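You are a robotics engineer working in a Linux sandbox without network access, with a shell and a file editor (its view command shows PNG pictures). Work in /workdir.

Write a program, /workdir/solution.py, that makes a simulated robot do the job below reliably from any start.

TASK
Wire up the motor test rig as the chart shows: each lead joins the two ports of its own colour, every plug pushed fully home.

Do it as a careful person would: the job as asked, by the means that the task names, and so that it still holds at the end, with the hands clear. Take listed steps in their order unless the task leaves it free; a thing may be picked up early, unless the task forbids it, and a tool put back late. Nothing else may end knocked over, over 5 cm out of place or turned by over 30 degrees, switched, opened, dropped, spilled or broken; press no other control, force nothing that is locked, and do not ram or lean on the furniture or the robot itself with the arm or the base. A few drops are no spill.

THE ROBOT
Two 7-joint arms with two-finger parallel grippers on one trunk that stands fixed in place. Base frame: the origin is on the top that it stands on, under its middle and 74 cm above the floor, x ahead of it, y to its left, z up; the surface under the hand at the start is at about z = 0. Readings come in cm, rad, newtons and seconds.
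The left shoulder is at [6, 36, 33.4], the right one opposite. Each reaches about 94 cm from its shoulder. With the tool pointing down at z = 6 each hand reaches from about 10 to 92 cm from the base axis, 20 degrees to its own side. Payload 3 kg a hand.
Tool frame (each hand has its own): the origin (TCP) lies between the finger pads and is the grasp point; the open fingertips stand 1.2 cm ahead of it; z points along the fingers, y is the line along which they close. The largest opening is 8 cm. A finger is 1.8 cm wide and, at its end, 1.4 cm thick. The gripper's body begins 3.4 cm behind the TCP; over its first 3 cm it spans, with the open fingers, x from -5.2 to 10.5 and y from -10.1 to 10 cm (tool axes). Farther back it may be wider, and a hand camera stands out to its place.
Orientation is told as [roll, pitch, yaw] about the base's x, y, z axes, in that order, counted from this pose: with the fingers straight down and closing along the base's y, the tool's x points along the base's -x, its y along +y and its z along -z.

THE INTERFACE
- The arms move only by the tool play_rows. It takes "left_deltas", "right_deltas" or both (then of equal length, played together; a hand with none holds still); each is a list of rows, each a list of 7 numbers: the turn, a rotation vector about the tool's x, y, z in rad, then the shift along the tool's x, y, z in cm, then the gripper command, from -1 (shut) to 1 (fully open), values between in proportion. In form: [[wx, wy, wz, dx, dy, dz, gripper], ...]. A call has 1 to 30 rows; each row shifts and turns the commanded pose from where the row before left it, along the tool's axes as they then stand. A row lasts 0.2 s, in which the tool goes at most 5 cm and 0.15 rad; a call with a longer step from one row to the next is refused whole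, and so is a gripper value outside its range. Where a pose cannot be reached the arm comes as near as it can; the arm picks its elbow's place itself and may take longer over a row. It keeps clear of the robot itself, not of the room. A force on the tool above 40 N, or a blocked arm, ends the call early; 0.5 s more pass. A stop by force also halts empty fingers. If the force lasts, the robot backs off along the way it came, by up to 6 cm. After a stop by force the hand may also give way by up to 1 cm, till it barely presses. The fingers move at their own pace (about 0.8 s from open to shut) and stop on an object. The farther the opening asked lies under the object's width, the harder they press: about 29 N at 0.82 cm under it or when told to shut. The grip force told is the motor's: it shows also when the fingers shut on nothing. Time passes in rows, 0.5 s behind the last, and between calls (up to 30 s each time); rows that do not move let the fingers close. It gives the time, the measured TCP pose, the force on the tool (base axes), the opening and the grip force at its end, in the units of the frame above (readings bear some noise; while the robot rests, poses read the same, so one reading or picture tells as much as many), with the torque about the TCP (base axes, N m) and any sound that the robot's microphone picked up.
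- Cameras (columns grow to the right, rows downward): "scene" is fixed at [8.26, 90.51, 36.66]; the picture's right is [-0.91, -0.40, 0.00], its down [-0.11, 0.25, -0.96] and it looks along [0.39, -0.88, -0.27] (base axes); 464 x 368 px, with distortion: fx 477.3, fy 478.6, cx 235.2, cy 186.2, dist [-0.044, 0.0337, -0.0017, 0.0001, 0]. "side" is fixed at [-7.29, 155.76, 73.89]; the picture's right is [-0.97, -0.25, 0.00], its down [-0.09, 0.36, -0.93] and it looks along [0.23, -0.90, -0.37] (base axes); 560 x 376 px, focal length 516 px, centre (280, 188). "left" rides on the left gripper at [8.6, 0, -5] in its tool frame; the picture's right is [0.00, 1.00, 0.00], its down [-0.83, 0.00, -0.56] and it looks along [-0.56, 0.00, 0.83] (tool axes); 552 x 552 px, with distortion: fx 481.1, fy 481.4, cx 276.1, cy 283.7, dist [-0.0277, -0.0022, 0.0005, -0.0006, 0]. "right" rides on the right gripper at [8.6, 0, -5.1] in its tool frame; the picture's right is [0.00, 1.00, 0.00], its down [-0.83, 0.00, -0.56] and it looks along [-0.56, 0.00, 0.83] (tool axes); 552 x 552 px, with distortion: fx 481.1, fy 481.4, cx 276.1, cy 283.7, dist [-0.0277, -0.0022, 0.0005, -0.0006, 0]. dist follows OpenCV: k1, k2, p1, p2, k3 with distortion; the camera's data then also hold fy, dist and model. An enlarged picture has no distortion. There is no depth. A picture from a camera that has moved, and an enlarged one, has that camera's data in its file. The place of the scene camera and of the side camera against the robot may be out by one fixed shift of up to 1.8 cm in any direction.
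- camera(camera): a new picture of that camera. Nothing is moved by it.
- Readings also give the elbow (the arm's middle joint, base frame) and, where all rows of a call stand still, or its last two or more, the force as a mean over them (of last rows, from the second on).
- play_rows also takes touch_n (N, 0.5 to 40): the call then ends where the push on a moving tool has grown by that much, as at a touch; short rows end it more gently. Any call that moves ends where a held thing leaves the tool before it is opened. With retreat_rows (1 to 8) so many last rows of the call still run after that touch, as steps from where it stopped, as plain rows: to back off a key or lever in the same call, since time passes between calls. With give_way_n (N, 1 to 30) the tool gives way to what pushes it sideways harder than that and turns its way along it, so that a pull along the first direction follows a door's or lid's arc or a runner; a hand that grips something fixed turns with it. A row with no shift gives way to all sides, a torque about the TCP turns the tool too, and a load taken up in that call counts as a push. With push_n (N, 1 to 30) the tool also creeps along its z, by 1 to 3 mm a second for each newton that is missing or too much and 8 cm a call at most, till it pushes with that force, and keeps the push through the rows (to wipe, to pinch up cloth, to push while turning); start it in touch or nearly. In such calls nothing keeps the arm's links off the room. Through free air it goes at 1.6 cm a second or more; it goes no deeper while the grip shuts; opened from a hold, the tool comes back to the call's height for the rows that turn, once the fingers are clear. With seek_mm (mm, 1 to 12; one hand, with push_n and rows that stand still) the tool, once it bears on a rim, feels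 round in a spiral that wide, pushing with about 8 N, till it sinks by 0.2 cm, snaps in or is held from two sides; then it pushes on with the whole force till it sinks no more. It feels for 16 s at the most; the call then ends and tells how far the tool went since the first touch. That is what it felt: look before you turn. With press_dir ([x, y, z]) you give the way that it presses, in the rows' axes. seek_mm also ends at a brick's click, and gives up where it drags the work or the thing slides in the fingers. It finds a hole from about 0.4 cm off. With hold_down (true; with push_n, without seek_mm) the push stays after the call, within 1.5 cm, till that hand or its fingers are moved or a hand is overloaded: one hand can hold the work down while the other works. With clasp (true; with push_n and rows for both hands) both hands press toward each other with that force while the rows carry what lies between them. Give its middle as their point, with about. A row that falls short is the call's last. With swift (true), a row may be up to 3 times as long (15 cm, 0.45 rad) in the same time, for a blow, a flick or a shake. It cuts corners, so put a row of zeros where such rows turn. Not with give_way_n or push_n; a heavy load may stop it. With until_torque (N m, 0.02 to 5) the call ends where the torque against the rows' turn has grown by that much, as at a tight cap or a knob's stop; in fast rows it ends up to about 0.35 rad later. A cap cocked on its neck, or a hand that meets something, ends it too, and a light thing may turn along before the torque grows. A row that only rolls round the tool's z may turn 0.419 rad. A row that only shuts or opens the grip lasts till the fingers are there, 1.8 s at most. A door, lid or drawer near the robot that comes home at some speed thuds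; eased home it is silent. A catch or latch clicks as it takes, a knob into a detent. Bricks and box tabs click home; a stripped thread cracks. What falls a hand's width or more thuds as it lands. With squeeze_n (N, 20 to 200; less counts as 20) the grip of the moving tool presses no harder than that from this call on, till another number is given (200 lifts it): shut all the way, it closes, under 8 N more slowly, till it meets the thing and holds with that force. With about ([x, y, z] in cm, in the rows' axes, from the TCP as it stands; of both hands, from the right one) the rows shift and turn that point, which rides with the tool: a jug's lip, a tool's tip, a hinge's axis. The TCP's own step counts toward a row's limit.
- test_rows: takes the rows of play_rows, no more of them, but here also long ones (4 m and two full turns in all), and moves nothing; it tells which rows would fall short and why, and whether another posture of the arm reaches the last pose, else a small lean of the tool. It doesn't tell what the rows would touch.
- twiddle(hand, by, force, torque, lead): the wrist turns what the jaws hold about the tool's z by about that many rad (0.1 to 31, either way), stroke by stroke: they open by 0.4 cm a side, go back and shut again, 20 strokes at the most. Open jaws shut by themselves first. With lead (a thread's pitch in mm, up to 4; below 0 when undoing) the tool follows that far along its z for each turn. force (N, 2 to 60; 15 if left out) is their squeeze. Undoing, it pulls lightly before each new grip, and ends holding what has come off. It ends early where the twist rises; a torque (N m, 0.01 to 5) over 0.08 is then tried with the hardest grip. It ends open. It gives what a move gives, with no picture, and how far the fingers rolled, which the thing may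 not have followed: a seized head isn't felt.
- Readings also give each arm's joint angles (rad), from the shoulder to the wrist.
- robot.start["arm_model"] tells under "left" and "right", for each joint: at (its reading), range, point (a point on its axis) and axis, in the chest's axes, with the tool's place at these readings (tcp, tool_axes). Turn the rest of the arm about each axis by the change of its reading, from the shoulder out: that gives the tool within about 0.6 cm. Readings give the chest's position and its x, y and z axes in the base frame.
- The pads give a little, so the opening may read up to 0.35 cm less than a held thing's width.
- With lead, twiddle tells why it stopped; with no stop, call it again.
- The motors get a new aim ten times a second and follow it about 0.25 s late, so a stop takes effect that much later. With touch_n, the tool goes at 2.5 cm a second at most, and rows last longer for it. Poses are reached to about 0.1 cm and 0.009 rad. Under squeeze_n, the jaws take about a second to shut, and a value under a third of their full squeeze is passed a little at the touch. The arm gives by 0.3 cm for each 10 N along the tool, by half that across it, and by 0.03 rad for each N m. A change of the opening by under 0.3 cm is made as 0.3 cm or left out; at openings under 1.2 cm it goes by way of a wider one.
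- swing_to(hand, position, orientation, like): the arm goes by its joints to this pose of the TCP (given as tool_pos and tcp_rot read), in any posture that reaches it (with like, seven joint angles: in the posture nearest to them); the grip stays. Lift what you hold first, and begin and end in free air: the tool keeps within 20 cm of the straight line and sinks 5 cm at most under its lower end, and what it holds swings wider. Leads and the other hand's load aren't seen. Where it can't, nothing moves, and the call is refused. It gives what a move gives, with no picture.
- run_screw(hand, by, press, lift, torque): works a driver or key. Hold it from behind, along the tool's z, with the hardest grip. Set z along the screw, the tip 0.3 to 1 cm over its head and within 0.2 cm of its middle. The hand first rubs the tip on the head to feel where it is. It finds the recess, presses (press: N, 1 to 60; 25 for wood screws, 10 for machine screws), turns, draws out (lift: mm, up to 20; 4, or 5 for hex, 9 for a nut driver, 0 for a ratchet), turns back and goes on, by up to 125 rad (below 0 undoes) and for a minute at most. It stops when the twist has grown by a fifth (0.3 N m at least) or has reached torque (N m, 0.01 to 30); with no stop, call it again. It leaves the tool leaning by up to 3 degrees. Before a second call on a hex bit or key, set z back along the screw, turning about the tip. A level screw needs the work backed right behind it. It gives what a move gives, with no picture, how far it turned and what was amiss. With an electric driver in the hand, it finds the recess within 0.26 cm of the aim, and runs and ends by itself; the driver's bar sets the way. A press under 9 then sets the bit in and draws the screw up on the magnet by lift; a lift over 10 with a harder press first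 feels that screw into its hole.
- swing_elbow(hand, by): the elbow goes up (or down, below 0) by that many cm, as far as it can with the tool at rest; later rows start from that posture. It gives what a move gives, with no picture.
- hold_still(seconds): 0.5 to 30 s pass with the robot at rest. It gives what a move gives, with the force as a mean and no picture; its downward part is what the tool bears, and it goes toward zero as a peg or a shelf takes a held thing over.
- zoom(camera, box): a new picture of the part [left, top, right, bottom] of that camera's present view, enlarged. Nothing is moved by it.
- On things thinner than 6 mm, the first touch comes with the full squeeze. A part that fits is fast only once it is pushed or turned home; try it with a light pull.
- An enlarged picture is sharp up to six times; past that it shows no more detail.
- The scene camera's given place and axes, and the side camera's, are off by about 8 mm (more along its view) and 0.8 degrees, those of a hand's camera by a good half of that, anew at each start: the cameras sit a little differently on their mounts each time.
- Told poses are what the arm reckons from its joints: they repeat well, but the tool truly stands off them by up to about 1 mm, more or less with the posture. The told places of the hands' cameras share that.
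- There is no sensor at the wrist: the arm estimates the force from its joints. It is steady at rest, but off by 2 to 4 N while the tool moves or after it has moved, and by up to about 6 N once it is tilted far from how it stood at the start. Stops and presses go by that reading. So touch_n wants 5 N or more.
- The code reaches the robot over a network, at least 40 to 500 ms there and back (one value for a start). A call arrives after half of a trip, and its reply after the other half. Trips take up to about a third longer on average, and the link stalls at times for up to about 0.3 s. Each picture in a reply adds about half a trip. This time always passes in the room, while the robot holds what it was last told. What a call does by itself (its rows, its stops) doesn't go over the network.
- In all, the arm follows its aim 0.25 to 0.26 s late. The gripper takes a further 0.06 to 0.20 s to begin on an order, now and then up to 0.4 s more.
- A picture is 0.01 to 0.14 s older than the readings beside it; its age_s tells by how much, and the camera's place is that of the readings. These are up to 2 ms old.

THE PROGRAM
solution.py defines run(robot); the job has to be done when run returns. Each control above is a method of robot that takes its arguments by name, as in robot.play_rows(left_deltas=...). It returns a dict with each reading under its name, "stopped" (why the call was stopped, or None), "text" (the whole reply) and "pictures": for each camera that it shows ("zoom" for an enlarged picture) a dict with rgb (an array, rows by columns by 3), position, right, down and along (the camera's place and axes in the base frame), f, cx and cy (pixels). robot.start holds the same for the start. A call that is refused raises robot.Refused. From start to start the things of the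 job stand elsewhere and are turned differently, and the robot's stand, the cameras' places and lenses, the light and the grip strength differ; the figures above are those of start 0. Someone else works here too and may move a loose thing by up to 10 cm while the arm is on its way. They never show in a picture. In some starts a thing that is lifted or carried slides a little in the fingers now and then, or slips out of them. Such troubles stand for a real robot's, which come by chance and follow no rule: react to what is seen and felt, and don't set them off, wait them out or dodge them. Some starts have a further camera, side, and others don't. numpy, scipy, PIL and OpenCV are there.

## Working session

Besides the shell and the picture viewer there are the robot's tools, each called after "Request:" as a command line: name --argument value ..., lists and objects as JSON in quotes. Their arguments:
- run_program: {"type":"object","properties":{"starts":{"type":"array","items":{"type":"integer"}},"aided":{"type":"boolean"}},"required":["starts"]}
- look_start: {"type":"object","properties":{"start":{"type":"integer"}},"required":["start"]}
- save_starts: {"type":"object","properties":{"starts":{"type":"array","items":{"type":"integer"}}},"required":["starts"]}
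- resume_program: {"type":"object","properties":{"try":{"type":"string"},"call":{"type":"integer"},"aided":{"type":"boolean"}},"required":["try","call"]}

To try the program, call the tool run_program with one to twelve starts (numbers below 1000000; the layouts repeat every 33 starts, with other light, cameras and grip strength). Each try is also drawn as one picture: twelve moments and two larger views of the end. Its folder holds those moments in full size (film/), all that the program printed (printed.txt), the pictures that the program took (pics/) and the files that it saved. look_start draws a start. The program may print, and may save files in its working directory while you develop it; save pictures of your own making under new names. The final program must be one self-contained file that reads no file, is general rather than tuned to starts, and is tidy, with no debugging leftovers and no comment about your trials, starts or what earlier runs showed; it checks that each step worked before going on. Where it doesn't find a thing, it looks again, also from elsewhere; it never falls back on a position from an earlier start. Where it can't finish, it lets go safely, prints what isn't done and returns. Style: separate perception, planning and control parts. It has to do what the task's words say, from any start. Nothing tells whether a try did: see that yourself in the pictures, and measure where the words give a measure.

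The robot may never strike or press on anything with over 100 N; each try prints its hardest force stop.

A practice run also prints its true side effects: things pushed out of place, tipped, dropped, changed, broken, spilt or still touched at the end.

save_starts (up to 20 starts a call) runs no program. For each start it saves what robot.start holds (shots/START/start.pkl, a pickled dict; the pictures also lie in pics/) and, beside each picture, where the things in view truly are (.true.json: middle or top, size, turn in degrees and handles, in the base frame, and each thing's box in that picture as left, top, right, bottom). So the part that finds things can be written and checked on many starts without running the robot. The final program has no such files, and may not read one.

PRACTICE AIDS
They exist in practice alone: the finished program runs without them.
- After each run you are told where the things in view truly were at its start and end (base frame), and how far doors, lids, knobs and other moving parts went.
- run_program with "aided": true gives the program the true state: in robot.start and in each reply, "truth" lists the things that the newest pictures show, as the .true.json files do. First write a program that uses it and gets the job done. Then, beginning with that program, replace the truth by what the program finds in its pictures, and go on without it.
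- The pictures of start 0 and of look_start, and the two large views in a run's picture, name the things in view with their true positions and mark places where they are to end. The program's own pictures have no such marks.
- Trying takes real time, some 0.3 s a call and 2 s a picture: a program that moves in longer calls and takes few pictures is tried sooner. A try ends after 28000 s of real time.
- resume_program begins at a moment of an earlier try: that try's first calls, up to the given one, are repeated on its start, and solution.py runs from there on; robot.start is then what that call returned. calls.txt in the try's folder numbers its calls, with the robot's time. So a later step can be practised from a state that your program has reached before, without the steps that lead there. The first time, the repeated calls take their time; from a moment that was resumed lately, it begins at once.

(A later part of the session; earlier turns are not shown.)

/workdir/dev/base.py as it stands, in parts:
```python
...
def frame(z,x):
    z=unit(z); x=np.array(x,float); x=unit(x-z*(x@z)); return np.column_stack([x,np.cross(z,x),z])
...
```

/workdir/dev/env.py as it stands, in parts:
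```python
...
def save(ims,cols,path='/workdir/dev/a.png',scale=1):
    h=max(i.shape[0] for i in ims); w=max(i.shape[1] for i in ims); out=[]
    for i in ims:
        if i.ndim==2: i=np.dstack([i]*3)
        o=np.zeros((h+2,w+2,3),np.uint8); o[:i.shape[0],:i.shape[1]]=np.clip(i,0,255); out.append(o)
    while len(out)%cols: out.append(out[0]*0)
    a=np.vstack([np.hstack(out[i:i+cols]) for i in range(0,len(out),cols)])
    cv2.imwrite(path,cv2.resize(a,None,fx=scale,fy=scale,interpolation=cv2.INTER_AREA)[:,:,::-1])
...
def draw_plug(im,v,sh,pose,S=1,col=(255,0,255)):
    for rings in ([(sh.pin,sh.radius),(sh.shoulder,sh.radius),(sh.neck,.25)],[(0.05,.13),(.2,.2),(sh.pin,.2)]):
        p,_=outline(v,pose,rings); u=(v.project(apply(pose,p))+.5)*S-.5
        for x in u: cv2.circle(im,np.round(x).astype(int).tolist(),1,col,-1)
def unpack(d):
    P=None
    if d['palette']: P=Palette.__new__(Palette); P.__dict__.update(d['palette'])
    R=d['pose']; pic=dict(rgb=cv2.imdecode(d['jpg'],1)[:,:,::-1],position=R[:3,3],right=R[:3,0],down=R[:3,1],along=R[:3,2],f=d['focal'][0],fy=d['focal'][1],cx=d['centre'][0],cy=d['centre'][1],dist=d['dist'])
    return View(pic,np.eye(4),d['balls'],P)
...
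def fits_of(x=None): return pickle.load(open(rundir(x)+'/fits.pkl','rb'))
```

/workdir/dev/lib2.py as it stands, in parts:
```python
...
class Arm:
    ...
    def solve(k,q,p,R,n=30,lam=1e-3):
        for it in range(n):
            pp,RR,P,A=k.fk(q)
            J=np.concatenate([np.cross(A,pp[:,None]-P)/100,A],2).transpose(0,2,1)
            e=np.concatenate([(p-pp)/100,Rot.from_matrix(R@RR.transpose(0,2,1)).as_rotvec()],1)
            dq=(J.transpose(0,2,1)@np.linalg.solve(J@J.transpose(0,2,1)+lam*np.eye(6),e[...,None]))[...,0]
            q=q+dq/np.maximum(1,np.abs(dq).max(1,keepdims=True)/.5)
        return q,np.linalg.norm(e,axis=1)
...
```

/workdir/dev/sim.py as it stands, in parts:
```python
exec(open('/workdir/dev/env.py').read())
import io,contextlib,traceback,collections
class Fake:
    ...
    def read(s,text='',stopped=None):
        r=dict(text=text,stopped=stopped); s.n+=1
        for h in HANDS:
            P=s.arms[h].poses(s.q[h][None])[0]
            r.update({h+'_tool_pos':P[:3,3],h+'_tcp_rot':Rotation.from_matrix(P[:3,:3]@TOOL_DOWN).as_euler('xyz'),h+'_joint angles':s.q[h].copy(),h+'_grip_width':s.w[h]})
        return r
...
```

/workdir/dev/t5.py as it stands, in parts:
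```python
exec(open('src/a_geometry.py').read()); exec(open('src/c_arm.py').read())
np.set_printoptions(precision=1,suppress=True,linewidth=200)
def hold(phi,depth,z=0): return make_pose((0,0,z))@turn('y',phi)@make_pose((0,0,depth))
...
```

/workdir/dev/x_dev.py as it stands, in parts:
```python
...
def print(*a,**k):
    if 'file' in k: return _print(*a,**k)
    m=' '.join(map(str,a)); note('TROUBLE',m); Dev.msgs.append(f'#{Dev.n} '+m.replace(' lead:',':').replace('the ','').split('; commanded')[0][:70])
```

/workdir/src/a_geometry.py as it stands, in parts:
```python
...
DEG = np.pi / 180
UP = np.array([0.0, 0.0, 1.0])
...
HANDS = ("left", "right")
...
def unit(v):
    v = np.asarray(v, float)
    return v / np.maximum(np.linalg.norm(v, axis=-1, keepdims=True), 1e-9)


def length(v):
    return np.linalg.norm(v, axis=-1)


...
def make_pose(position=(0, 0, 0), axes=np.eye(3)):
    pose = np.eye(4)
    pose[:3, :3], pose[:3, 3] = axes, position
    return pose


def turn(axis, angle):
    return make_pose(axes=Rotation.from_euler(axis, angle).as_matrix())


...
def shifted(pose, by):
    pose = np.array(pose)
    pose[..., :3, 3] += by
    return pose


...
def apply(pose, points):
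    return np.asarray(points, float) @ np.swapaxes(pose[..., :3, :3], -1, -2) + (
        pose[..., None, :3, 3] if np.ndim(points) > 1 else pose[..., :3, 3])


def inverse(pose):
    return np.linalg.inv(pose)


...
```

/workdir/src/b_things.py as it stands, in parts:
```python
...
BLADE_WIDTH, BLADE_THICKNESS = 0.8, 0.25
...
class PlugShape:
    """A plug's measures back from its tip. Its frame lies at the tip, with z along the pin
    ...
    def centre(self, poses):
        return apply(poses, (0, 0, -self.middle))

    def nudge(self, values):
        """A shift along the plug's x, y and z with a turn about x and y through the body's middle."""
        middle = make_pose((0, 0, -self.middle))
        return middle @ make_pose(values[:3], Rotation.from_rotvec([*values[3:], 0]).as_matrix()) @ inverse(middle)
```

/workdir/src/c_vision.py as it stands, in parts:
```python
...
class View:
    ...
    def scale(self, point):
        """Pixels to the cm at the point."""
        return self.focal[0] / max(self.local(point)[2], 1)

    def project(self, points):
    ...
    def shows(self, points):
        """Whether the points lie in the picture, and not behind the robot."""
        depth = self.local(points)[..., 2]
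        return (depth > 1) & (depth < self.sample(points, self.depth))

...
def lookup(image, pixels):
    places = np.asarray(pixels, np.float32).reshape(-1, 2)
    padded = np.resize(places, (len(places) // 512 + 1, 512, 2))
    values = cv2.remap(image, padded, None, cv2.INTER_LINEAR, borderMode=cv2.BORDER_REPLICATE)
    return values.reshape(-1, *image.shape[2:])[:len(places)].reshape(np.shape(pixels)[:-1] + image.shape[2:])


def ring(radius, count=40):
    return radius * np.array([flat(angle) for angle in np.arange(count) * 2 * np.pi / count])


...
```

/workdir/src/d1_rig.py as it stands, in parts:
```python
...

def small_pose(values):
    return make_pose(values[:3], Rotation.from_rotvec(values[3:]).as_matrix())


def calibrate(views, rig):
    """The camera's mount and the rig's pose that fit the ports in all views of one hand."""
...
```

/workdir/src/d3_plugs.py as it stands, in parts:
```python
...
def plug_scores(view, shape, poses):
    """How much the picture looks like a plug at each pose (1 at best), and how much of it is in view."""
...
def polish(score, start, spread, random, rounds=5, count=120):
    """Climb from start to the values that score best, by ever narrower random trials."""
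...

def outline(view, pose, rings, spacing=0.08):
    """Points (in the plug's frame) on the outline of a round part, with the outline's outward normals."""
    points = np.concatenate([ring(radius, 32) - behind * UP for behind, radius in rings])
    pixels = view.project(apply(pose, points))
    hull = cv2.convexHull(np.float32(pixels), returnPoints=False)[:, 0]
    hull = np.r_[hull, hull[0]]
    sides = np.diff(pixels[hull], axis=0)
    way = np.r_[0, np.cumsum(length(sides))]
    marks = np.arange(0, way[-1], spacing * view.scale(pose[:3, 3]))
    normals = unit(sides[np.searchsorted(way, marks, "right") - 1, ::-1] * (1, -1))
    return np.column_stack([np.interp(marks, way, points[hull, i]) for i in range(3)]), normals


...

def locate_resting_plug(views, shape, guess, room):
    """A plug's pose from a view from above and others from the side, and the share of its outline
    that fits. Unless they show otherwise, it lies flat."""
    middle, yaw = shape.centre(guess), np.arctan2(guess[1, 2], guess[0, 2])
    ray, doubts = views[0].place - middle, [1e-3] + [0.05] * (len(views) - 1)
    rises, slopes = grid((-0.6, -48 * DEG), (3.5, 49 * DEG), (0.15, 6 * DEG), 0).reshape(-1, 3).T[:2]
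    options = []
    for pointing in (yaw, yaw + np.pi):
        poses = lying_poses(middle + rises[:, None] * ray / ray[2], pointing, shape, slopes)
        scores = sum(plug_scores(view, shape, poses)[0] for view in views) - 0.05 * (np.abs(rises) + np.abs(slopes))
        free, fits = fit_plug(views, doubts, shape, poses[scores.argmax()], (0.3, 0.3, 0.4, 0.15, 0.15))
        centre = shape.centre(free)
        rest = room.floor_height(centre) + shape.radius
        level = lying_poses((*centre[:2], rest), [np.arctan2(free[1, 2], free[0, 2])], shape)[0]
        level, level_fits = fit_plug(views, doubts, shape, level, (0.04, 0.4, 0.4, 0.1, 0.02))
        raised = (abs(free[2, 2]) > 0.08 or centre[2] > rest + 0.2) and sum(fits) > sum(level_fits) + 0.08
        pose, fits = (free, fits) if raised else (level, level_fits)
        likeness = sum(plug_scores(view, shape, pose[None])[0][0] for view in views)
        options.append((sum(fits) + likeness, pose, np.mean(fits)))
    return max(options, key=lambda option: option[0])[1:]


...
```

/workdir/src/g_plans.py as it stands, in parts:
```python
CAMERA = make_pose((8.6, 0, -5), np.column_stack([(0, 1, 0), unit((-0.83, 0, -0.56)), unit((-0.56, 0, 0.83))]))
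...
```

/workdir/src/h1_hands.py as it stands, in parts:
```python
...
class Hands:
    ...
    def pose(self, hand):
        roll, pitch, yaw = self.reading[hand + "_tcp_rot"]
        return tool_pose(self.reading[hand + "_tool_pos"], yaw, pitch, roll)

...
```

```bash
cd /workdir && cat > dev/bl.py <<'EOF'
exec(open('/workdir/dev/env.py').read())
# bl.py start:i,j  -> blade crops with overlay, all views
ims=[]; sh=PlugShape('white')
for a in sys.argv[1:]:
    x,_,idx=a.partition(':'); F=fits_of(x)
    for i in map(int,idx.split(',')):
        f=F[i]; d0=inverse(f['guess'])@f['pose']
        for k,(d,p) in enumerate(zip(f['views'],f.get('plugs',[f['guess']]*3))):
            v=unpack(d); pose=p@d0; c=v.project(apply(pose,(0,0,-.9))); r=v.scale(pose[:3,3])*1.6; S=140/r
            M=np.float32([[S,0,140-S*c[0]],[0,S,140-S*c[1]]]); im=np.clip(255*(cv2.warpAffine(v.image,M,(280,280),flags=cv2.INTER_CUBIC).clip(0)/255)**.7,0,255)
            if k==0 and f['kind']=='blade':
                ov=im.copy()
                C=np.array(list(itertools.product((-1,1),(-1,1),(-2,0))))*(.8,.25,.92)/2
                h=cv2.convexHull(np.int32((v.project(apply(pose,C))-c)*S+140)); cv2.polylines(ov,[h],True,(255,0,255),1); cv2.putText(ov,f'{x}:{i} {f["fits"]:.2f}',(5,20),0,.6,(255,255,0),2); ims.append(ov)
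            ims.append(im)
save(ims,6)
EOF
python3 dev/bl.py 046_start5:10,11,13,14 046_start0:10,11,13,14
```

```text
(no output)
```

View /workdir/dev/a.png

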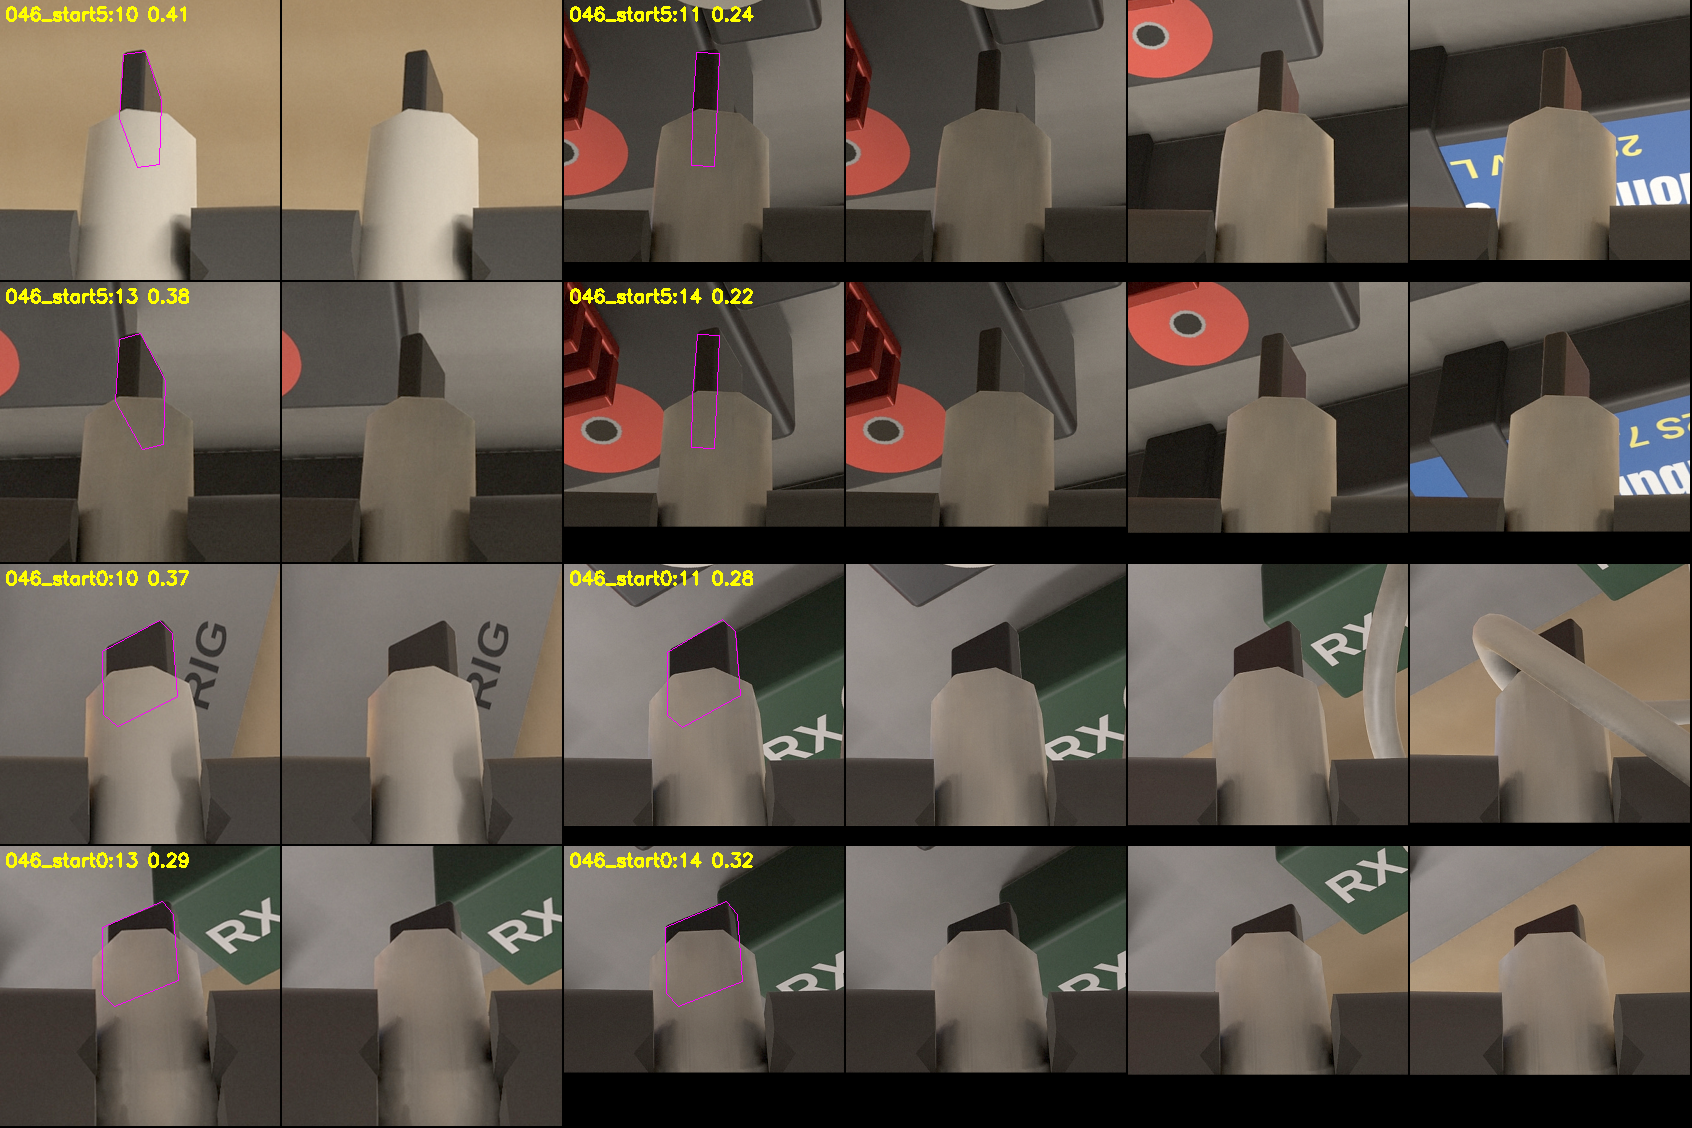

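```bash
cd /workdir && python3 - <<'EOF'
p='src/b_things.py'; s=open(p).read()
s=s.replace('''        """A shift along the plug's x, y and z with a turn about x and y through the body's middle."""
        middle = make_pose((0, 0, -self.middle))
        return middle @ make_pose(values[:3], Rotation.from_rotvec([*values[3:], 0]).as_matrix()) @ inverse(middle)''','''        """A shift along the plug's x, y and z, and a turn about x, y and maybe z through the body's middle."""
        middle = make_pose((0, 0, -self.middle))
        return middle @ small_pose(np.r_[values, 0][:6]) @ inverse(middle)''')
open(p,'w').write(s)
p='src/d1_rig.py'; s=open(p).read()
t='''def small_pose(values):
    return make_pose(values[:3], Rotation.from_rotvec(values[3:]).as_matrix())


'''
s=s.replace(t,''); open(p,'w').write(s)
p='src/a_geometry.py'; s=open(p).read()
s=s.replace('def turn(axis',t+'def turn(axis'); open(p,'w').write(s)
EOF
cat > dev/t33.py <<'EOF'
exec(open('/workdir/dev/env.py').read())
sh=PlugShape('white')
# octagon phase / radius calibration on clean pictures
def hullpts(v,pose,C,sp=.03):
    px=v.project(apply(pose,C)); h=cv2.convexHull(np.float32(px),returnPoints=False)[:,0]; h=np.r_[h,h[0]]
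    sides=np.diff(px[h],axis=0); way=np.r_[0,np.cumsum(length(sides))]; m=np.arange(0,way[-1],sp*v.scale(pose[:3,3]))
    n=unit(sides[np.searchsorted(way,m,'right')-1,::-1]*(1,-1)); return np.column_stack([np.interp(m,way,C[h,i]) for i in range(3)]),n
ims=[]
for x,i in (('046_start5',10),('046_start0',10),('046_start5',4),('046_start8',4)):
    f=fits_of(x)[i]; v=unpack(f['views'][0]); pose=f['pose']; c=v.project(apply(pose,(0,0,-1))); r=v.scale(pose[:3,3])*1.1; S=200/r
    M=np.float32([[S,0,200-S*c[0]],[0,S,200-S*c[1]]]); im=np.clip(255*(cv2.warpAffine(v.image,M,(400,400),flags=cv2.INTER_CUBIC).clip(0)/255)**.8,0,255)
    for ph,col in ((0,(255,0,255)),(22.5,(0,255,0))):
        for p in (v.project(apply(pose@turn('z',ph*DEG),ring(.6,8)-.92*UP))-c)*S+200: cv2.circle(im,np.int32(p).tolist(),3,col,-1)
    ims.append(im)
save(ims,4)
EOF
python3 dev/t33.py
```

```text
(no output)
```

View /workdir/dev/a.png

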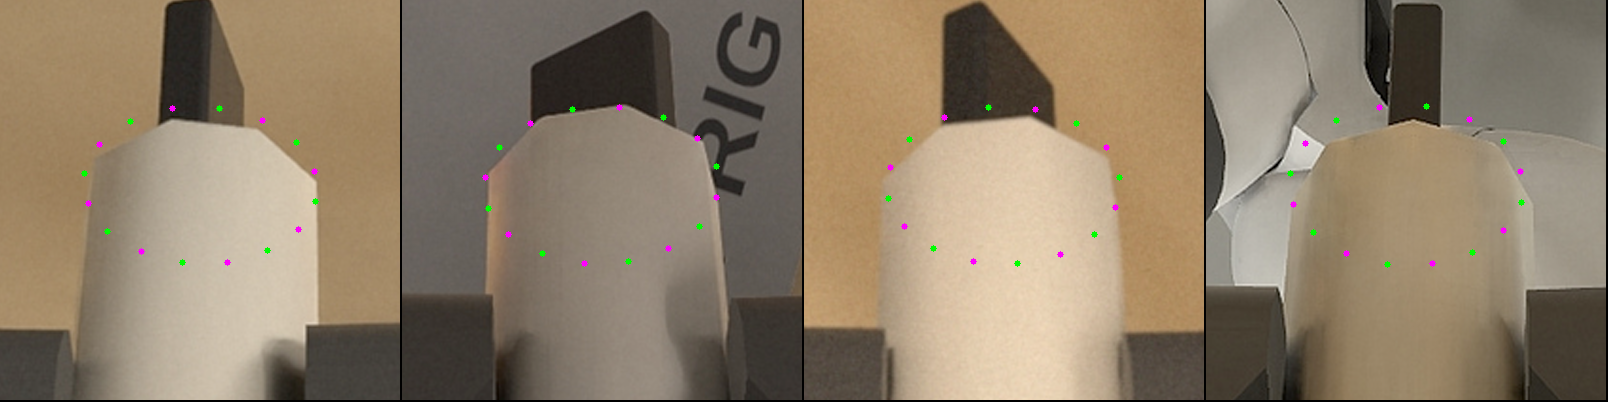

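```bash
cd /workdir && python3 - <<'EOF'
p='src/d3_plugs.py'; s=open(p).read()
a=s.index('def outline('); b=s.index('def locate_resting_plug')
s=s[:a]+'''def outline(view, pose, corners, spacing=0.08):
    """Points (in the plug's frame) on the outline of a convex part, with the outline's outward normals."""
    pixels = view.project(apply(pose, corners))
    hull = cv2.convexHull(np.float32(pixels), returnPoints=False)[:, 0]
    hull = np.r_[hull, hull[0]]
    sides = np.diff(pixels[hull], axis=0)
    way = np.r_[0, np.cumsum(length(sides))]
    marks = np.arange(0, way[-1], spacing * view.scale(pose[:3, 3]))
    normals = unit(sides[np.searchsorted(way, marks, "right") - 1, ::-1] * (1, -1))
    return np.column_stack([np.interp(marks, way, corners[hull, i]) for i in range(3)]), normals


def plug_edges(view, shape, pose, bladed):
    """For each of the plug's parts: the points of its outline, their normals, and whether it is the blade."""
    def turned(*rings):
        return np.concatenate([ring(radius, 8 if bladed else 32) - behind * UP for behind, radius in rings])

    def before(behind, corners):
        points, normals = outline(view, pose, corners)
        return points[-points[:, 2] < behind], normals[-points[:, 2] < behind], False

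    face, eye = (shape.pin, shape.radius), apply(inverse(pose), view.place)
    yield before(shape.neck - 0.05, turned(face, (shape.shoulder, shape.radius), (shape.neck, 0.25)))
    if unit(eye)[2] > 0.25:
        yield before(shape.neck, turned(face))
    if not shape.keyed:
        yield before(shape.pin - 0.35, turned((0.05, 0.13), (0.2, 0.2), (shape.pin, 0.2)))
    elif bladed:
        corners = np.array(list(itertools.product((-0.5, 0.5), (-0.5, 0.5), (-1, 0))))
        points, normals = outline(view, pose, corners * (BLADE_WIDTH, BLADE_THICKNESS, shape.pin), 0.04)
        at_face = points + (eye - points) * np.clip((shape.pin + points[:, 2:]) / (points[:, 2:] - eye[2]), 0, 1)
        free = (length(at_face[:, :2]) > shape.radius + 0.05) & (points[:, 2] > 0.08 - shape.pin)
        free |= (eye[2] > -shape.pin) & (points[:, 2] > 0.08 - shape.pin)
        yield points[free], normals[free], True


def edge_strengths(view, pixels, width, from_dark):
    """How clearly the colour changes, or turns lighter, at each of the pixels, which run in rows (0 to 1)."""
    profiles = np.pad(np.log(lookup(view.image, pixels) + 8), ((0, 0), (width, width), (0, 0)), "edge")
    sums = np.cumsum(profiles, 1)
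    steps = (sums[:, 2 * width:] + sums[:, :-2 * width] - 2 * sums[:, width:-width]) / (0.55 * width)
    return np.tanh(length(np.maximum(steps, 0) if from_dark else steps))


def edge_terms(view, shape, pose, reach, freedoms):
    """For points on the plug's outline: how a small move of the plug shifts them outward, their normals,
    and how far out the picture has the edge (cm; NaN where it has none)."""
    scale, offsets, rows = view.scale(shape.centre(pose)), np.linspace(-1, 1, 41) * (reach + 0.06), []
    spacing = offsets[1] - offsets[0]
    for points, normals, is_blade in plug_edges(view, shape, pose, freedoms == 6):
        shown = view.shows(apply(pose, points))
        points, normals = points[shown], normals[shown]
        pixels = view.project(apply(pose, points))
        steps = edge_strengths(view, pixels[:, None] + normals[:, None] * offsets[:, None] * scale,
                               max(int((0.07 if freedoms == 6 else 0.11) / spacing), 3), is_blade)
        at = np.clip((steps - 0.2 * np.abs(offsets) / reach).argmax(1), 1, len(offsets) - 2)
        before, peak, after = (np.take_along_axis(steps, at[:, None] + d, 1)[:, 0] for d in (-1, 0, 1))
        fraction = np.clip((before - after) / np.minimum(2 * (before + after - 2 * peak), -1e-6), -0.5, 0.5)
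        found = np.where(peak > 0.35, offsets[at] + (fraction + 0.5) * spacing, np.nan)
        moves = [view.project(apply(pose @ shape.nudge(0.01 * axis), points)) - pixels for axis in np.eye(freedoms)]
        rows.append(((np.array(moves) * normals).sum(-1).T / (0.01 * scale), normals, found))
    return [np.concatenate(column) for column in zip(*rows)]


def fit_outline(views, doubts, shape, guess, spread, first=0.0):
    """Lay the plug's outline on the pictures. doubts tells by how much each view may be shifted (cm), and
    spread by how much the guess may be off (as in PlugShape.nudge; a sixth value brings in the blade).
    Gives the pose and, for each view, by how much the outline's points miss their edges."""
    count = len(spread)
    values = np.r_[first + np.zeros(count), np.zeros(3 * len(views))]
    spread = np.r_[spread, np.ravel([(doubt, doubt, 0.03) for doubt in doubts])]
    for reach in (0.45, 0.35, 0.22, 0.15, 0.12):
        terms, misses, pose = [], [], guess @ shape.nudge(values[:count])
        for view, at in zip(views, itertools.count(count, 3)):
            slide = values[at:at + 2] @ view.pose[:3, :2].T
            moves, normals, found = edge_terms(view, shape, shifted(pose, slide), reach, count)
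            terms.append(np.pad(moves, ((0, 0), (0, 3 * len(views)))))
            terms[-1][:, at:at + 3] = np.column_stack([normals, np.ones(len(normals))])
            misses.append(found - values[at + 2])
        valid = np.isfinite(np.concatenate(misses))
        all_terms, all_misses = np.concatenate(terms)[valid], np.concatenate(misses)[valid]
        change = np.zeros(len(values))
        for noise in reach * np.array([1, 0.5, 0.3, 0.2, 0.15]):
            weights = 1 / (0.05 ** 2 * (1 + ((all_misses - all_terms @ change) / noise) ** 2))
            change = np.linalg.solve(all_terms.T * weights @ all_terms + np.diag(spread ** -2.0),
                                     all_terms.T * weights @ all_misses - values / spread ** 2)
        values += change
    misses = [np.nan_to_num(miss - term @ change, nan=1) for term, miss in zip(terms, misses)]
    return guess @ shape.nudge(values[:count]), misses


def fit_plug(*arguments):
    """Like fit_outline, but gives for each view the share of the outline that fits."""
    pose, misses = fit_outline(*arguments)
    return pose, [np.sum(np.abs(miss) < 0.045) / (len(miss) + 10) for miss in misses]


def fit_blade(views, doubts, shape, guess, spread):
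    """The pose of a plug with a blade, whose roll may be any, and the share of its outline that fits."""
    def fitted(roll):
        rolled = turn("z", roll)
        mix = rolled[:3, :3].T ** 2
        turned = np.sqrt(np.r_[mix @ np.square(spread[:3]), mix[:2, :2] @ np.square(spread[3:]), 0.05])
        pose, misses = fit_outline(views, doubts, shape, guess @ rolled, turned)
        hits = np.exp(-(np.concatenate(misses) / 0.025) ** 2)
        return np.sum(hits - 0.3), pose, hits.mean()

    return max(map(fitted, np.arange(-90, 90, 15) * DEG), key=lambda result: result[0])[1:]


def track_plug(view, doubt, shape, tool, hold, spread):
    """Like fit_plug in one view, for a held plug, which may have slid; spread has its y along the tool's."""
    square = turn("z", np.arctan2(-hold[1, 0], hold[1, 1]))
    guess = tool @ hold @ square

    def score(trials):
        poses = np.array([guess @ shape.nudge(values) for values in trials])
        return plug_scores(view, shape, poses)[0] - 0.01 * ((trials / spread) ** 2).sum(1)

    rough, _ = polish(score, np.zeros(5), np.array(spread), np.random.default_rng(0), count=250)
    near, far = (fit_plug([view], [doubt], shape, guess, spread, first) for first in (np.zeros(5), rough))
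    pose, (fit,) = far if far[1][0] > near[1][0] + 0.1 else near
    return pose @ inverse(square), fit


'''+s[b:]
open(p,'w').write(s)
s=open('dev/env.py').read()
s=s.replace("p,_=outline(v,pose,rings);","p,_=outline(v,pose,np.concatenate([ring(r,32)-b*UP for b,r in rings]));")
open('dev/env.py','w').write(s)
EOF
cat > dev/t34.py <<'EOF'
exec(open('/workdir/dev/env.py').read())
sh=PlugShape('white'); ims=[]
def crop(v,pose,tag):
    c=v.project(apply(pose,(0,0,-.9))); r=v.scale(pose[:3,3])*1.3; S=105/r
    M=np.float32([[S,0,105-S*c[0]],[0,S,105-S*c[1]]]); im=np.clip(255*(cv2.warpAffine(v.image,M,(210,210),flags=cv2.INTER_CUBIC).clip(0)/255)**.6,0,255)
    for p,_,_ in plug_edges(v,sh,pose,True):
        for q in (v.project(apply(pose,p))-c)*S+105: im[np.clip(int(round(q[1])),0,209),np.clip(int(round(q[0])),0,209)]=(255,0,255); cv2.circle(im,np.round(q).astype(int).tolist(),1,(255,0,255),-1)
    cv2.putText(im,tag,(3,14),0,.5,(255,255,0),1); return im
for x in sys.argv[1:]:
    for i,f in enumerate(fits_of(x)):
        if f['kind']!='blade': continue
        V=[unpack(d) for d in f['views']]
        hand=min(HANDS,key=lambda h:length((f['views'][0]['tools'][h][0]@CAMERA-V[0].pose)[:3,3]))
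        for v,d in zip(V,f['views']): v.pose=inverse(d['tools'][hand][0])@v.pose
        g=inverse(f['views'][0]['tools'][hand][0])@f['guess']; g0=g
        g=g@turn("z", np.arctan2(-g[1, 0], g[1, 1]))
        t=time.process_time(); p,fit=fit_blade(V,[.005]*len(V),sh,g,(.25,.25,.25,.05,.15))
        old=inverse(f['views'][0]['tools'][hand][0])@f['pose']
        ro=lambda p:round((np.arctan2(p[1,0],p[0,0])/DEG+90)%180-90)
        print(x[-6:],i,len(V),'tip',p[:3,3],'tilt',np.round(p[:2,2]/DEG),'roll',ro(p),'old',ro(old),f'fit {fit:.2f} {time.process_time()-t:.1f}s')
        ims.append(crop(V[len(V)//2],p,f'{x[-1]}:{i} r{ro(p)} t{p[0,2]/DEG:.0f} {fit:.2f}'))
save(ims[:48],8)
EOF
python3 dev/t34.py 046_start0 046_start5 046_start4 046_start8 046_start9
```

```text
start0 4 1 tip [0.39 0.02 3.1 ] tilt [ 5. -2.] roll -1 old -4 fit 0.66 0.1s
start0 5 3 tip [ 0.14 -0.01  3.18] tilt [2. 1.] roll -4 old -3 fit 0.77 0.4s
start0 10 1 tip [0.32 0.07 3.02] tilt [ 2. -1.] roll 53 old 52 fit 0.68 0.1s
start0 11 3 tip [0.12 0.09 3.19] tilt [-0. -2.] roll 53 old 50 fit 0.59 0.4s
start0 13 1 tip [-0.58  0.08  3.1 ] tilt [-9. -1.] roll 66 old 57 fit 0.53 0.1s
start0 14 3 tip [-0.75  0.14  3.2 ] tilt [-12.  -1.] roll 67 old 59 fit 0.71 0.3s
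start0 16 1 tip [-1.38  0.1   3.34] tilt [-17.  -1.] roll 72 old 64 fit 0.65 0.1s
start0 17 3 tip [-1.46  0.11  3.39] tilt [-19.  -3.] roll 71 old 60 fit 0.71 0.4s
start0 19 1 tip [-0.86  0.19  2.81] tilt [14. -0.] roll 14 old 60 fit 0.59 0.1s
start5 4 1 tip [0.07 0.07 3.04] tilt [ 5. -2.] roll -28 old -30 fit 0.72 0.1s
start5 5 3 tip [0.24 0.24 3.24] tilt [ 3. -1.] roll -30 old -29 fit 0.76 0.4s
start5 10 1 tip [ 0.14 -0.08  3.31] tilt [6. 0.] roll -15 old -12 fit 0.70 0.1s
start5 11 3 tip [ 0.24 -0.04  3.39] tilt [ 5. -2.] roll -5 old 3 fit 0.69 0.4s
start5 13 1 tip [0.4  0.01 3.34] tilt [7. 0.] roll -17 old -19 fit 0.71 0.1s
start5 14 3 tip [ 0.4  -0.05  3.32] tilt [ 7. -2.] roll -12 old 3 fit 0.73 0.4s
start5 16 1 tip [0.46 0.04 3.23] tilt [ 7. -0.] roll -21 old -21 fit 0.72 0.1s
start5 17 3 tip [0.63 0.02 3.13] tilt [8. 1.] roll -24 old 32 fit 0.59 0.4s
start5 19 1 tip [0.6  0.05 3.15] tilt [9. 1.] roll -21 old -23 fit 0.74 0.1s
start5 24 1 tip [-0.08  0.29  3.28] tilt [ 2. -1.] roll -15 old -1 fit 0.58 0.1s
start5 25 3 tip [-0.11  0.18  3.31] tilt [ 1. -4.] roll -1 old 0 fit 0.64 0.4s
start5 27 1 tip [-0.08  0.29  3.33] tilt [ 5. -2.] roll -13 old -12 fit 0.67 0.1s
start5 28 3 tip [-0.2   0.18  3.46] tilt [ 3. -4.] roll -5 old 0 fit 0.76 0.4s
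start5 30 1 tip [0.16 0.3  3.16] tilt [ 6. -1.] roll -32 old -3 fit 0.58 0.1s
start5 31 3 tip [0.12 0.25 3.16] tilt [ 4. -2.] roll -18 old 2 fit 0.72 0.4s
start5 33 1 tip [0.25 0.26 3.16] tilt [ 6. -2.] roll -21 old -21 fit 0.71 0.1s
start5 38 1 tip [0.21 0.05 3.17] tilt [ 4. -1.] roll 72 old 78 fit 0.72 0.1s
start5 39 3 tip [0.41 0.1  3.38] tilt [ 3. -1.] roll 76 old 74 fit 0.69 0.4s
start4 4 1 tip [-0.03 -0.1   3.38] tilt [2. 1.] roll -34 old -37 fit 0.63 0.1s
start4 5 3 tip [ 0.11 -0.06  3.38] tilt [3. 0.] roll -36 old -36 fit 0.77 0.4s
start4 7 1 tip [ 0.04 -0.09  3.33] tilt [5. 1.] roll -20 old -24 fit 0.74 0.1s
start4 8 3 tip [ 0.2  -0.03  3.35] tilt [5. 0.] roll -27 old 1 fit 0.60 0.3s
start4 10 1 tip [ 0.28 -0.15  3.22] tilt [7. 0.] roll -21 old -22 fit 0.71 0.1s
start4 11 3 tip [0.44 0.01 3.24] tilt [8. 0.] roll -21 old -23 fit 0.78 0.3s
start4 14 3 tip [-0.   -0.1   3.26] tilt [4. 2.] roll 84 old -90 fit 0.75 0.4s
start4 19 1 tip [-0.04 -0.04  3.3 ] tilt [4. 2.] roll 3 old 2 fit 0.82 0.1s
start4 20 3 tip [ 0.09 -0.12  3.23] tilt [4. 1.] roll 6 old -1 fit 0.86 0.3s
start4 22 1 tip [ 0.45 -0.11  3.16] tilt [12. -0.] roll 19 old 22 fit 0.82 0.1s
start4 23 3 tip [ 0.45 -0.15  3.18] tilt [13.  0.] roll 18 old 0 fit 0.86 0.4s
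start4 25 1 tip [ 0.66 -0.18  3.03] tilt [13. -0.] roll 20 old 24 fit 0.78 0.1s
start4 26 3 tip [ 0.66 -0.16  3.06] tilt [14. -0.] roll 20 old -27 fit 0.68 0.4s
start4 28 1 tip [ 0.76 -0.06  2.91] tilt [13. -0.] roll 21 old 22 fit 0.72 0.1s
start4 33 1 tip [-0.02 -0.04  3.44] tilt [1. 0.] roll -58 old 61 fit 0.58 0.1s
start4 34 3 tip [ 0.11 -0.11  3.43] tilt [ 5. -2.] roll 76 old 70 fit 0.57 0.4s
start8 4 1 tip [0.53 0.04 2.86] tilt [ 8. -0.] roll -14 old -12 fit 0.47 0.1s
start8 5 3 tip [ 0.11 -0.04  3.09] tilt [4. 1.] roll 1 old 3 fit 0.57 0.3s
start8 10 1 tip [-0.19  0.03  3.35] tilt [-0.  0.] roll 68 old 61 fit 0.72 0.1s
start8 11 3 tip [-0.26 -0.19  3.39] tilt [ 1. -1.] roll 59 old 0 fit 0.36 0.4s
start8 13 1 tip [-0.17 -0.02  3.2 ] tilt [2. 2.] roll 64 old 67 fit 0.70 0.1s
start8 14 3 tip [-0.3  -0.06  3.39] tilt [1. 0.] roll 63 old 65 fit 0.68 0.4s
start9 4 1 tip [0.24 0.23 3.04] tilt [ 5. -2.] roll -30 old -34 fit 0.65 0.1s
start9 5 3 tip [ 0.35 -0.03  3.11] tilt [ 3. -0.] roll -30 old -31 fit 0.85 0.4s
start9 10 1 tip [0.14 0.11 3.18] tilt [ 3. -1.] roll -23 old -24 fit 0.64 0.1s
start9 11 3 tip [0.1  0.02 3.26] tilt [ 2. -3.] roll -14 old -3 fit 0.69 0.4s
start9 13 1 tip [0.18 0.08 3.25] tilt [ 5. -1.] roll -22 old -23 fit 0.75 0.1s
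start9 14 3 tip [0.   0.11 3.4 ] tilt [ 4. -4.] roll -10 old -2 fit 0.64 0.4s
start9 16 1 tip [0.26 0.08 3.2 ] tilt [ 6. -0.] roll -22 old -21 fit 0.78 0.1s
start9 17 3 tip [0.22 0.01 3.26] tilt [ 5. -3.] roll -12 old -2 fit 0.71 0.4s
start9 19 1 tip [0.31 0.08 3.16] tilt [ 7. -0.] roll -22 old -23 fit 0.77 0.2s
start9 24 1 tip [0.01 0.09 3.14] tilt [ 3. -1.] roll -24 old -22 fit 0.67 0.2s
start9 25 3 tip [ 0.28 -0.    3.18] tilt [ 3. -0.] roll -24 old -24 fit 0.85 0.4s
```

View /workdir/dev/a.png

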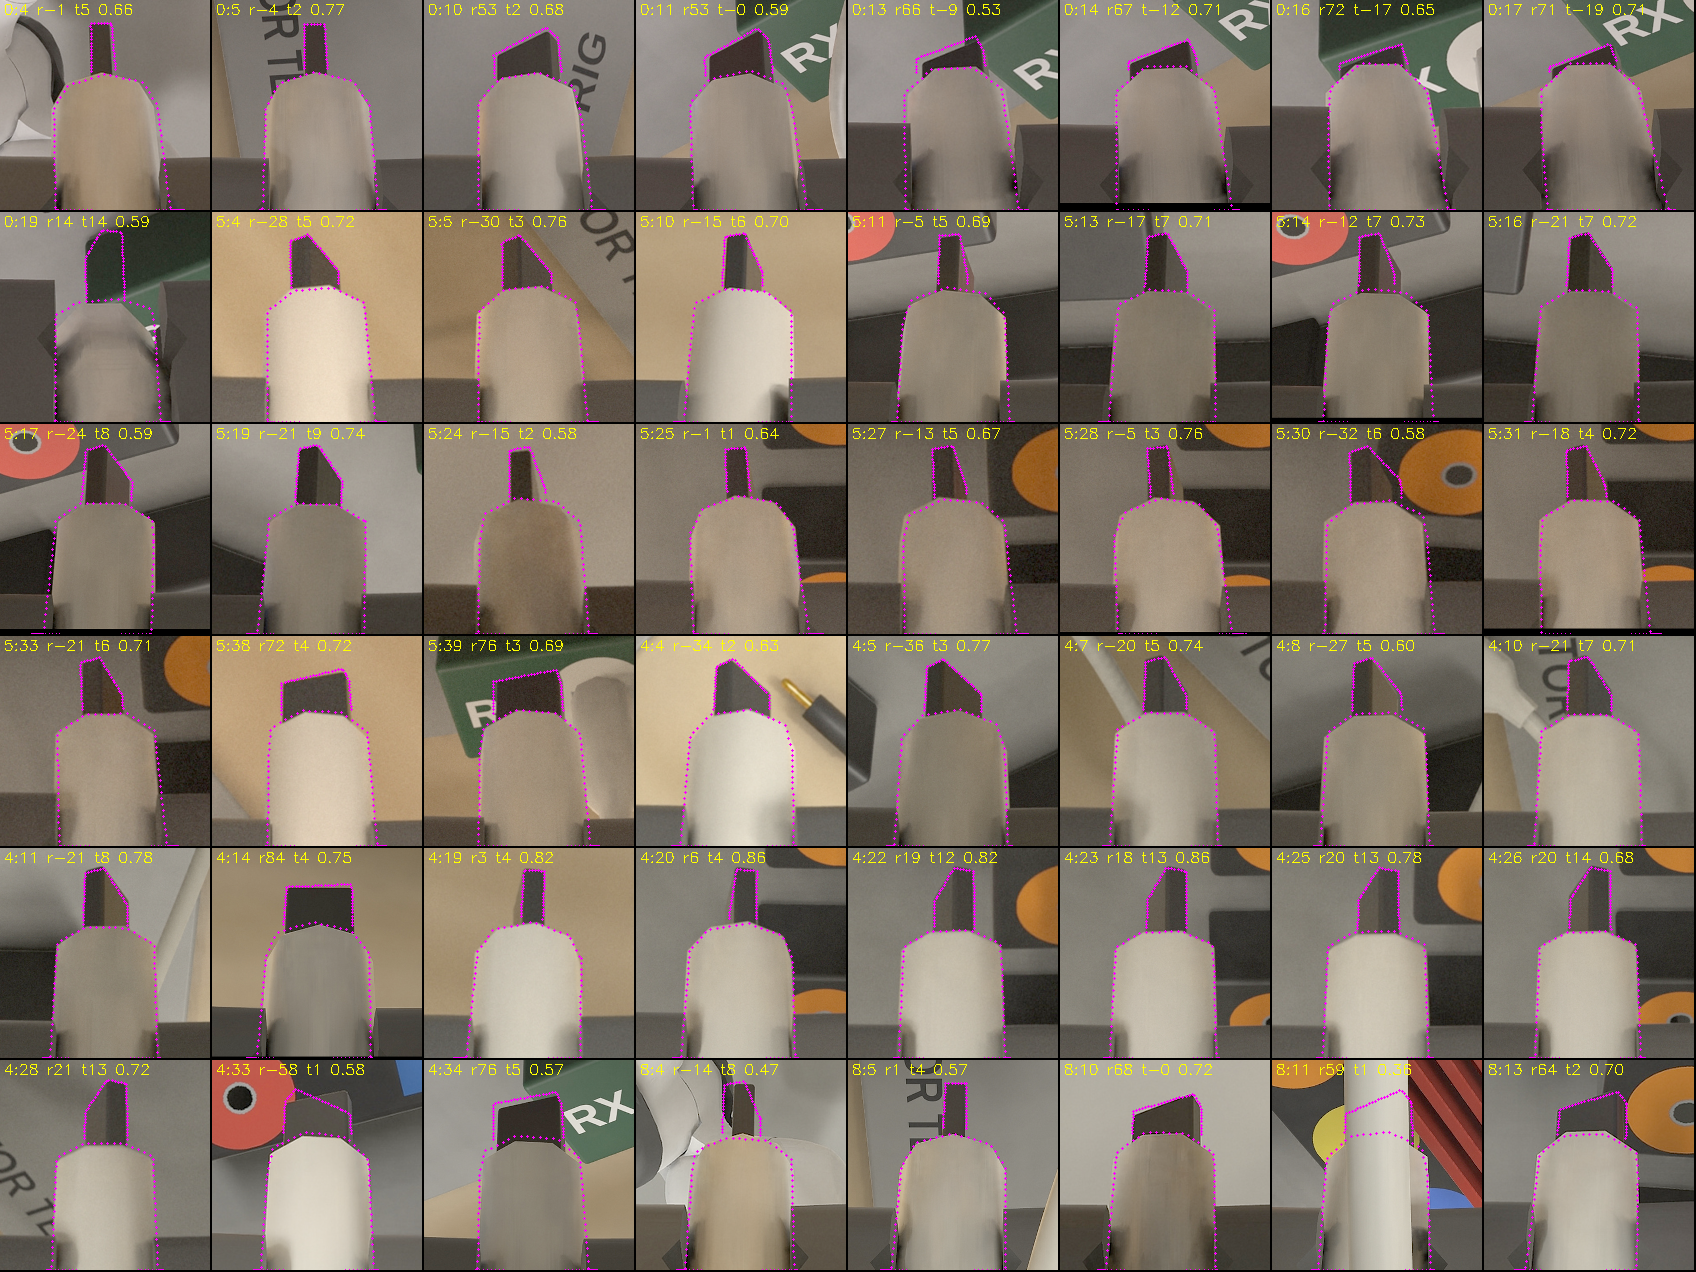

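```bash
cd /workdir && python3 - <<'EOF'
p='src/d3_plugs.py'; s=open(p).read()
a=s.index("        corners = np.array(list(itertools.product((-0.5, 0.5)"); b=s.index('def edge_strengths')
s=s[:a]+'''        for corners in blade_faces(shape, eye):
            points, normals = outline(view, pose, corners, 0.05)
            to_face = (shape.pin + points[:, 2:]) / (points[:, 2:] - eye[2])
            hidden = length((points + to_face * (eye - points))[:, :2]) < shape.radius + 0.05
            free = ~(hidden & (eye[2] < -shape.pin)) & (points[:, 2] > 0.08 - shape.pin)
            yield points[free], normals[free], True


def blade_faces(shape, eye):
    """The corners of those faces of a blade that are well seen from a place in the plug's frame."""
    signs, middle = np.array(list(itertools.product((-1, 1), repeat=3))), -shape.pin / 2 * UP
    corners = middle + signs * (BLADE_WIDTH, BLADE_THICKNESS, shape.pin) / 2
    return [corners[signs[:, axis] * facing > 0] for axis, facing in enumerate(unit(eye - middle))
            if abs(facing) > 0.05 and (axis < 2 or facing > 0)]


'''+s[b:]
open(p,'w').write(s)
EOF
sed -i 's/(.25,.25,.25,.05,.15)/(.25,.15,.25,.015,.15)/; s/g=g@turn("z", np.arctan2(-g\[1, 0\], g\[1, 1\]))/g=centred(g); g=g@turn("z", np.arctan2(-g[1, 0], g[1, 1]))/' dev/t34.py; python3 dev/t34.py 046_start0 046_start5 046_start4 046_start8 046_start9 | awk '{print}' | sed 's/start//; s/tip//; s/  */ /g' | paste - - 
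```

```text
0 4 1 [ 0.39 -0.02 3.11] tilt [ 5. -2.] roll -1 old -4 fit 0.64 0.2s	0 5 3 [ 0.13 -0.03 3.19] tilt [ 3. -0.] roll -2 old -3 fit 0.77 0.4s
0 10 1 [0.19 0.08 3.11] tilt [ 1. -1.] roll 56 old 52 fit 0.65 0.2s	0 11 3 [0.09 0.1 3.2 ] tilt [-0. -2.] roll 57 old 50 fit 0.56 0.5s
0 13 1 [-0.49 0.19 3.12] tilt [-8. -0.] roll 29 old 57 fit 0.46 0.2s	0 14 3 [-0.74 0.12 3.16] tilt [-13. -1.] roll 66 old 59 fit 0.66 0.4s
0 16 1 [-1.43 0.12 3.34] tilt [-18. -1.] roll 68 old 64 fit 0.59 0.2s	0 17 3 [-1.45 0.11 3.35] tilt [-19. -3.] roll 69 old 60 fit 0.64 0.4s
0 19 1 [-1.57 0.14 3.22] tilt [ 4. -3.] roll 1 old 60 fit 0.48 0.2s	5 4 1 [0. 0.07 3.08] tilt [ 4. -1.] roll -28 old -30 fit 0.64 0.2s
5 5 3 [0.16 0.13 3.3 ] tilt [ 3. -1.] roll -29 old -29 fit 0.61 0.5s	5 10 1 [ 0.05 -0.06 3.35] tilt [4. 1.] roll -13 old -12 fit 0.66 0.2s
5 11 3 [ 0.21 -0.04 3.43] tilt [ 6. -1.] roll -7 old 3 fit 0.65 0.5s	5 13 1 [0.41 0.01 3.33] tilt [7. 0.] roll -17 old -19 fit 0.64 0.2s
5 14 3 [ 0.53 -0.03 3.22] tilt [ 7. -1.] roll -12 old 3 fit 0.57 0.5s	5 16 1 [0.4 0.05 3.28] tilt [ 7. -0.] roll -19 old -21 fit 0.66 0.2s
5 17 3 [ 0.49 -0.06 3.25] tilt [ 8. -2.] roll -13 old 32 fit 0.72 0.5s	5 19 1 [0.43 0.04 3.28] tilt [7. 0.] roll -20 old -23 fit 0.68 0.2s
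5 24 1 [-0.25 0.23 3.39] tilt [ 3. -2.] roll -5 old -1 fit 0.61 0.2s	5 25 3 [-0.1 0.2 3.34] tilt [ 1. -3.] roll -3 old 0 fit 0.61 0.4s
5 27 1 [-0.11 0.27 3.36] tilt [ 5. -2.] roll -13 old -12 fit 0.59 0.2s	5 28 3 [-0.2 0.21 3.47] tilt [ 4. -2.] roll -9 old 0 fit 0.79 0.4s
5 30 1 [0.05 0.3 3.25] tilt [ 6. -1.] roll -27 old -3 fit 0.54 0.2s	5 31 3 [0.02 0.24 3.24] tilt [ 5. -1.] roll -18 old 2 fit 0.60 0.5s
5 33 1 [0.03 0.26 3.35] tilt [ 6. -2.] roll -19 old -21 fit 0.61 0.2s	5 38 1 [0.19 0.06 3.2 ] tilt [ 4. -1.] roll 74 old 78 fit 0.65 0.2s
5 39 3 [0.43 0.08 3.37] tilt [ 3. -1.] roll 77 old 74 fit 0.63 0.5s	4 4 1 [ 0.03 -0.09 3.33] tilt [2. 1.] roll -36 old -37 fit 0.56 0.2s
4 5 3 [ 0. -0.06 3.46] tilt [3. 0.] roll -37 old -36 fit 0.65 0.5s	4 7 1 [ 0.04 -0.09 3.34] tilt [4. 0.] roll -21 old -24 fit 0.64 0.2s
4 8 3 [ 0.14 -0.04 3.4 ] tilt [ 5. -0.] roll -26 old 1 fit 0.58 0.4s	4 10 1 [ 0.23 -0.16 3.26] tilt [7. 0.] roll -21 old -22 fit 0.55 0.2s
4 11 3 [ 0.43 -0.01 3.28] tilt [ 8. -0.] roll -22 old -23 fit 0.68 0.5s	4 14 3 [-0. -0.12 3.26] tilt [4. 1.] roll 85 old -90 fit 0.65 0.4s
4 19 1 [-0.06 -0.04 3.3 ] tilt [3. 2.] roll 4 old 2 fit 0.73 0.2s	4 20 3 [ 0.1 -0.11 3.22] tilt [5. 1.] roll 6 old -1 fit 0.85 0.4s
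4 22 1 [ 0.34 -0.17 3.3 ] tilt [13. 0.] roll 17 old 22 fit 0.67 0.2s	4 23 3 [ 0.33 -0.18 3.3 ] tilt [12. 1.] roll 18 old 0 fit 0.67 0.5s
4 25 1 [ 0.36 -0.19 3.22] tilt [9. 1.] roll 18 old 24 fit 0.58 0.2s	4 26 3 [ 0.48 -0.2 3.24] tilt [12. 1.] roll 19 old -27 fit 0.50 0.4s
4 28 1 [ 0.69 -0.06 2.95] tilt [12. -0.] roll 20 old 22 fit 0.65 0.2s	4 33 1 [ 0.12 -0.05 3.38] tilt [3. 0.] roll 82 old 61 fit 0.58 0.2s
4 34 3 [ 0.12 -0.07 3.39] tilt [5. 0.] roll 71 old 70 fit 0.48 0.4s	8 4 1 [ 0.42 -0.14 2.94] tilt [ 7. -5.] roll 18 old -12 fit 0.50 0.2s
8 5 3 [ 0.16 -0.09 3.05] tilt [ 4. -1.] roll 4 old 3 fit 0.60 0.4s	8 10 1 [-0.2 0.03 3.35] tilt [-1. 0.] roll 68 old 61 fit 0.66 0.2s
8 11 3 [-0.2 -0.16 3.31] tilt [ 0. -0.] roll 64 old 0 fit 0.33 0.4s	8 13 1 [-0.1 -0.01 3.12] tilt [1. 2.] roll 71 old 67 fit 0.53 0.2s
8 14 3 [-0.26 -0.03 3.35] tilt [0. 0.] roll 63 old 65 fit 0.56 0.4s	9 4 1 [0.24 0.23 3.06] tilt [ 5. -2.] roll -32 old -34 fit 0.59 0.2s
9 5 3 [ 0.15 -0.03 3.27] tilt [ 3. -0.] roll -31 old -31 fit 0.69 0.4s	9 10 1 [0.06 0.11 3.27] tilt [ 5. -1.] roll -25 old -24 fit 0.61 0.2s
9 11 3 [ 0.15 -0.02 3.21] tilt [ 2. -4.] roll -10 old -3 fit 0.56 0.4s	9 13 1 [0.17 0.07 3.24] tilt [ 4. -1.] roll -23 old -23 fit 0.71 0.2s
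9 14 3 [0.15 0.07 3.3 ] tilt [ 4. -3.] roll -15 old -2 fit 0.69 0.4s	9 16 1 [0.23 0.07 3.23] tilt [ 5. -1.] roll -22 old -21 fit 0.69 0.2s
9 17 3 [0.27 0.06 3.25] tilt [ 6. -2.] roll -15 old -2 fit 0.59 0.4s	9 19 1 [0.29 0.07 3.16] tilt [ 6. -1.] roll -22 old -23 fit 0.71 0.2s
9 24 1 [-0.1 0.08 3.24] tilt [ 4. -1.] roll -23 old -22 fit 0.64 0.2s	9 25 3 [ 0.13 -0.01 3.32] tilt [ 3. -1.] roll -24 old -24 fit 0.70 0.5s
```

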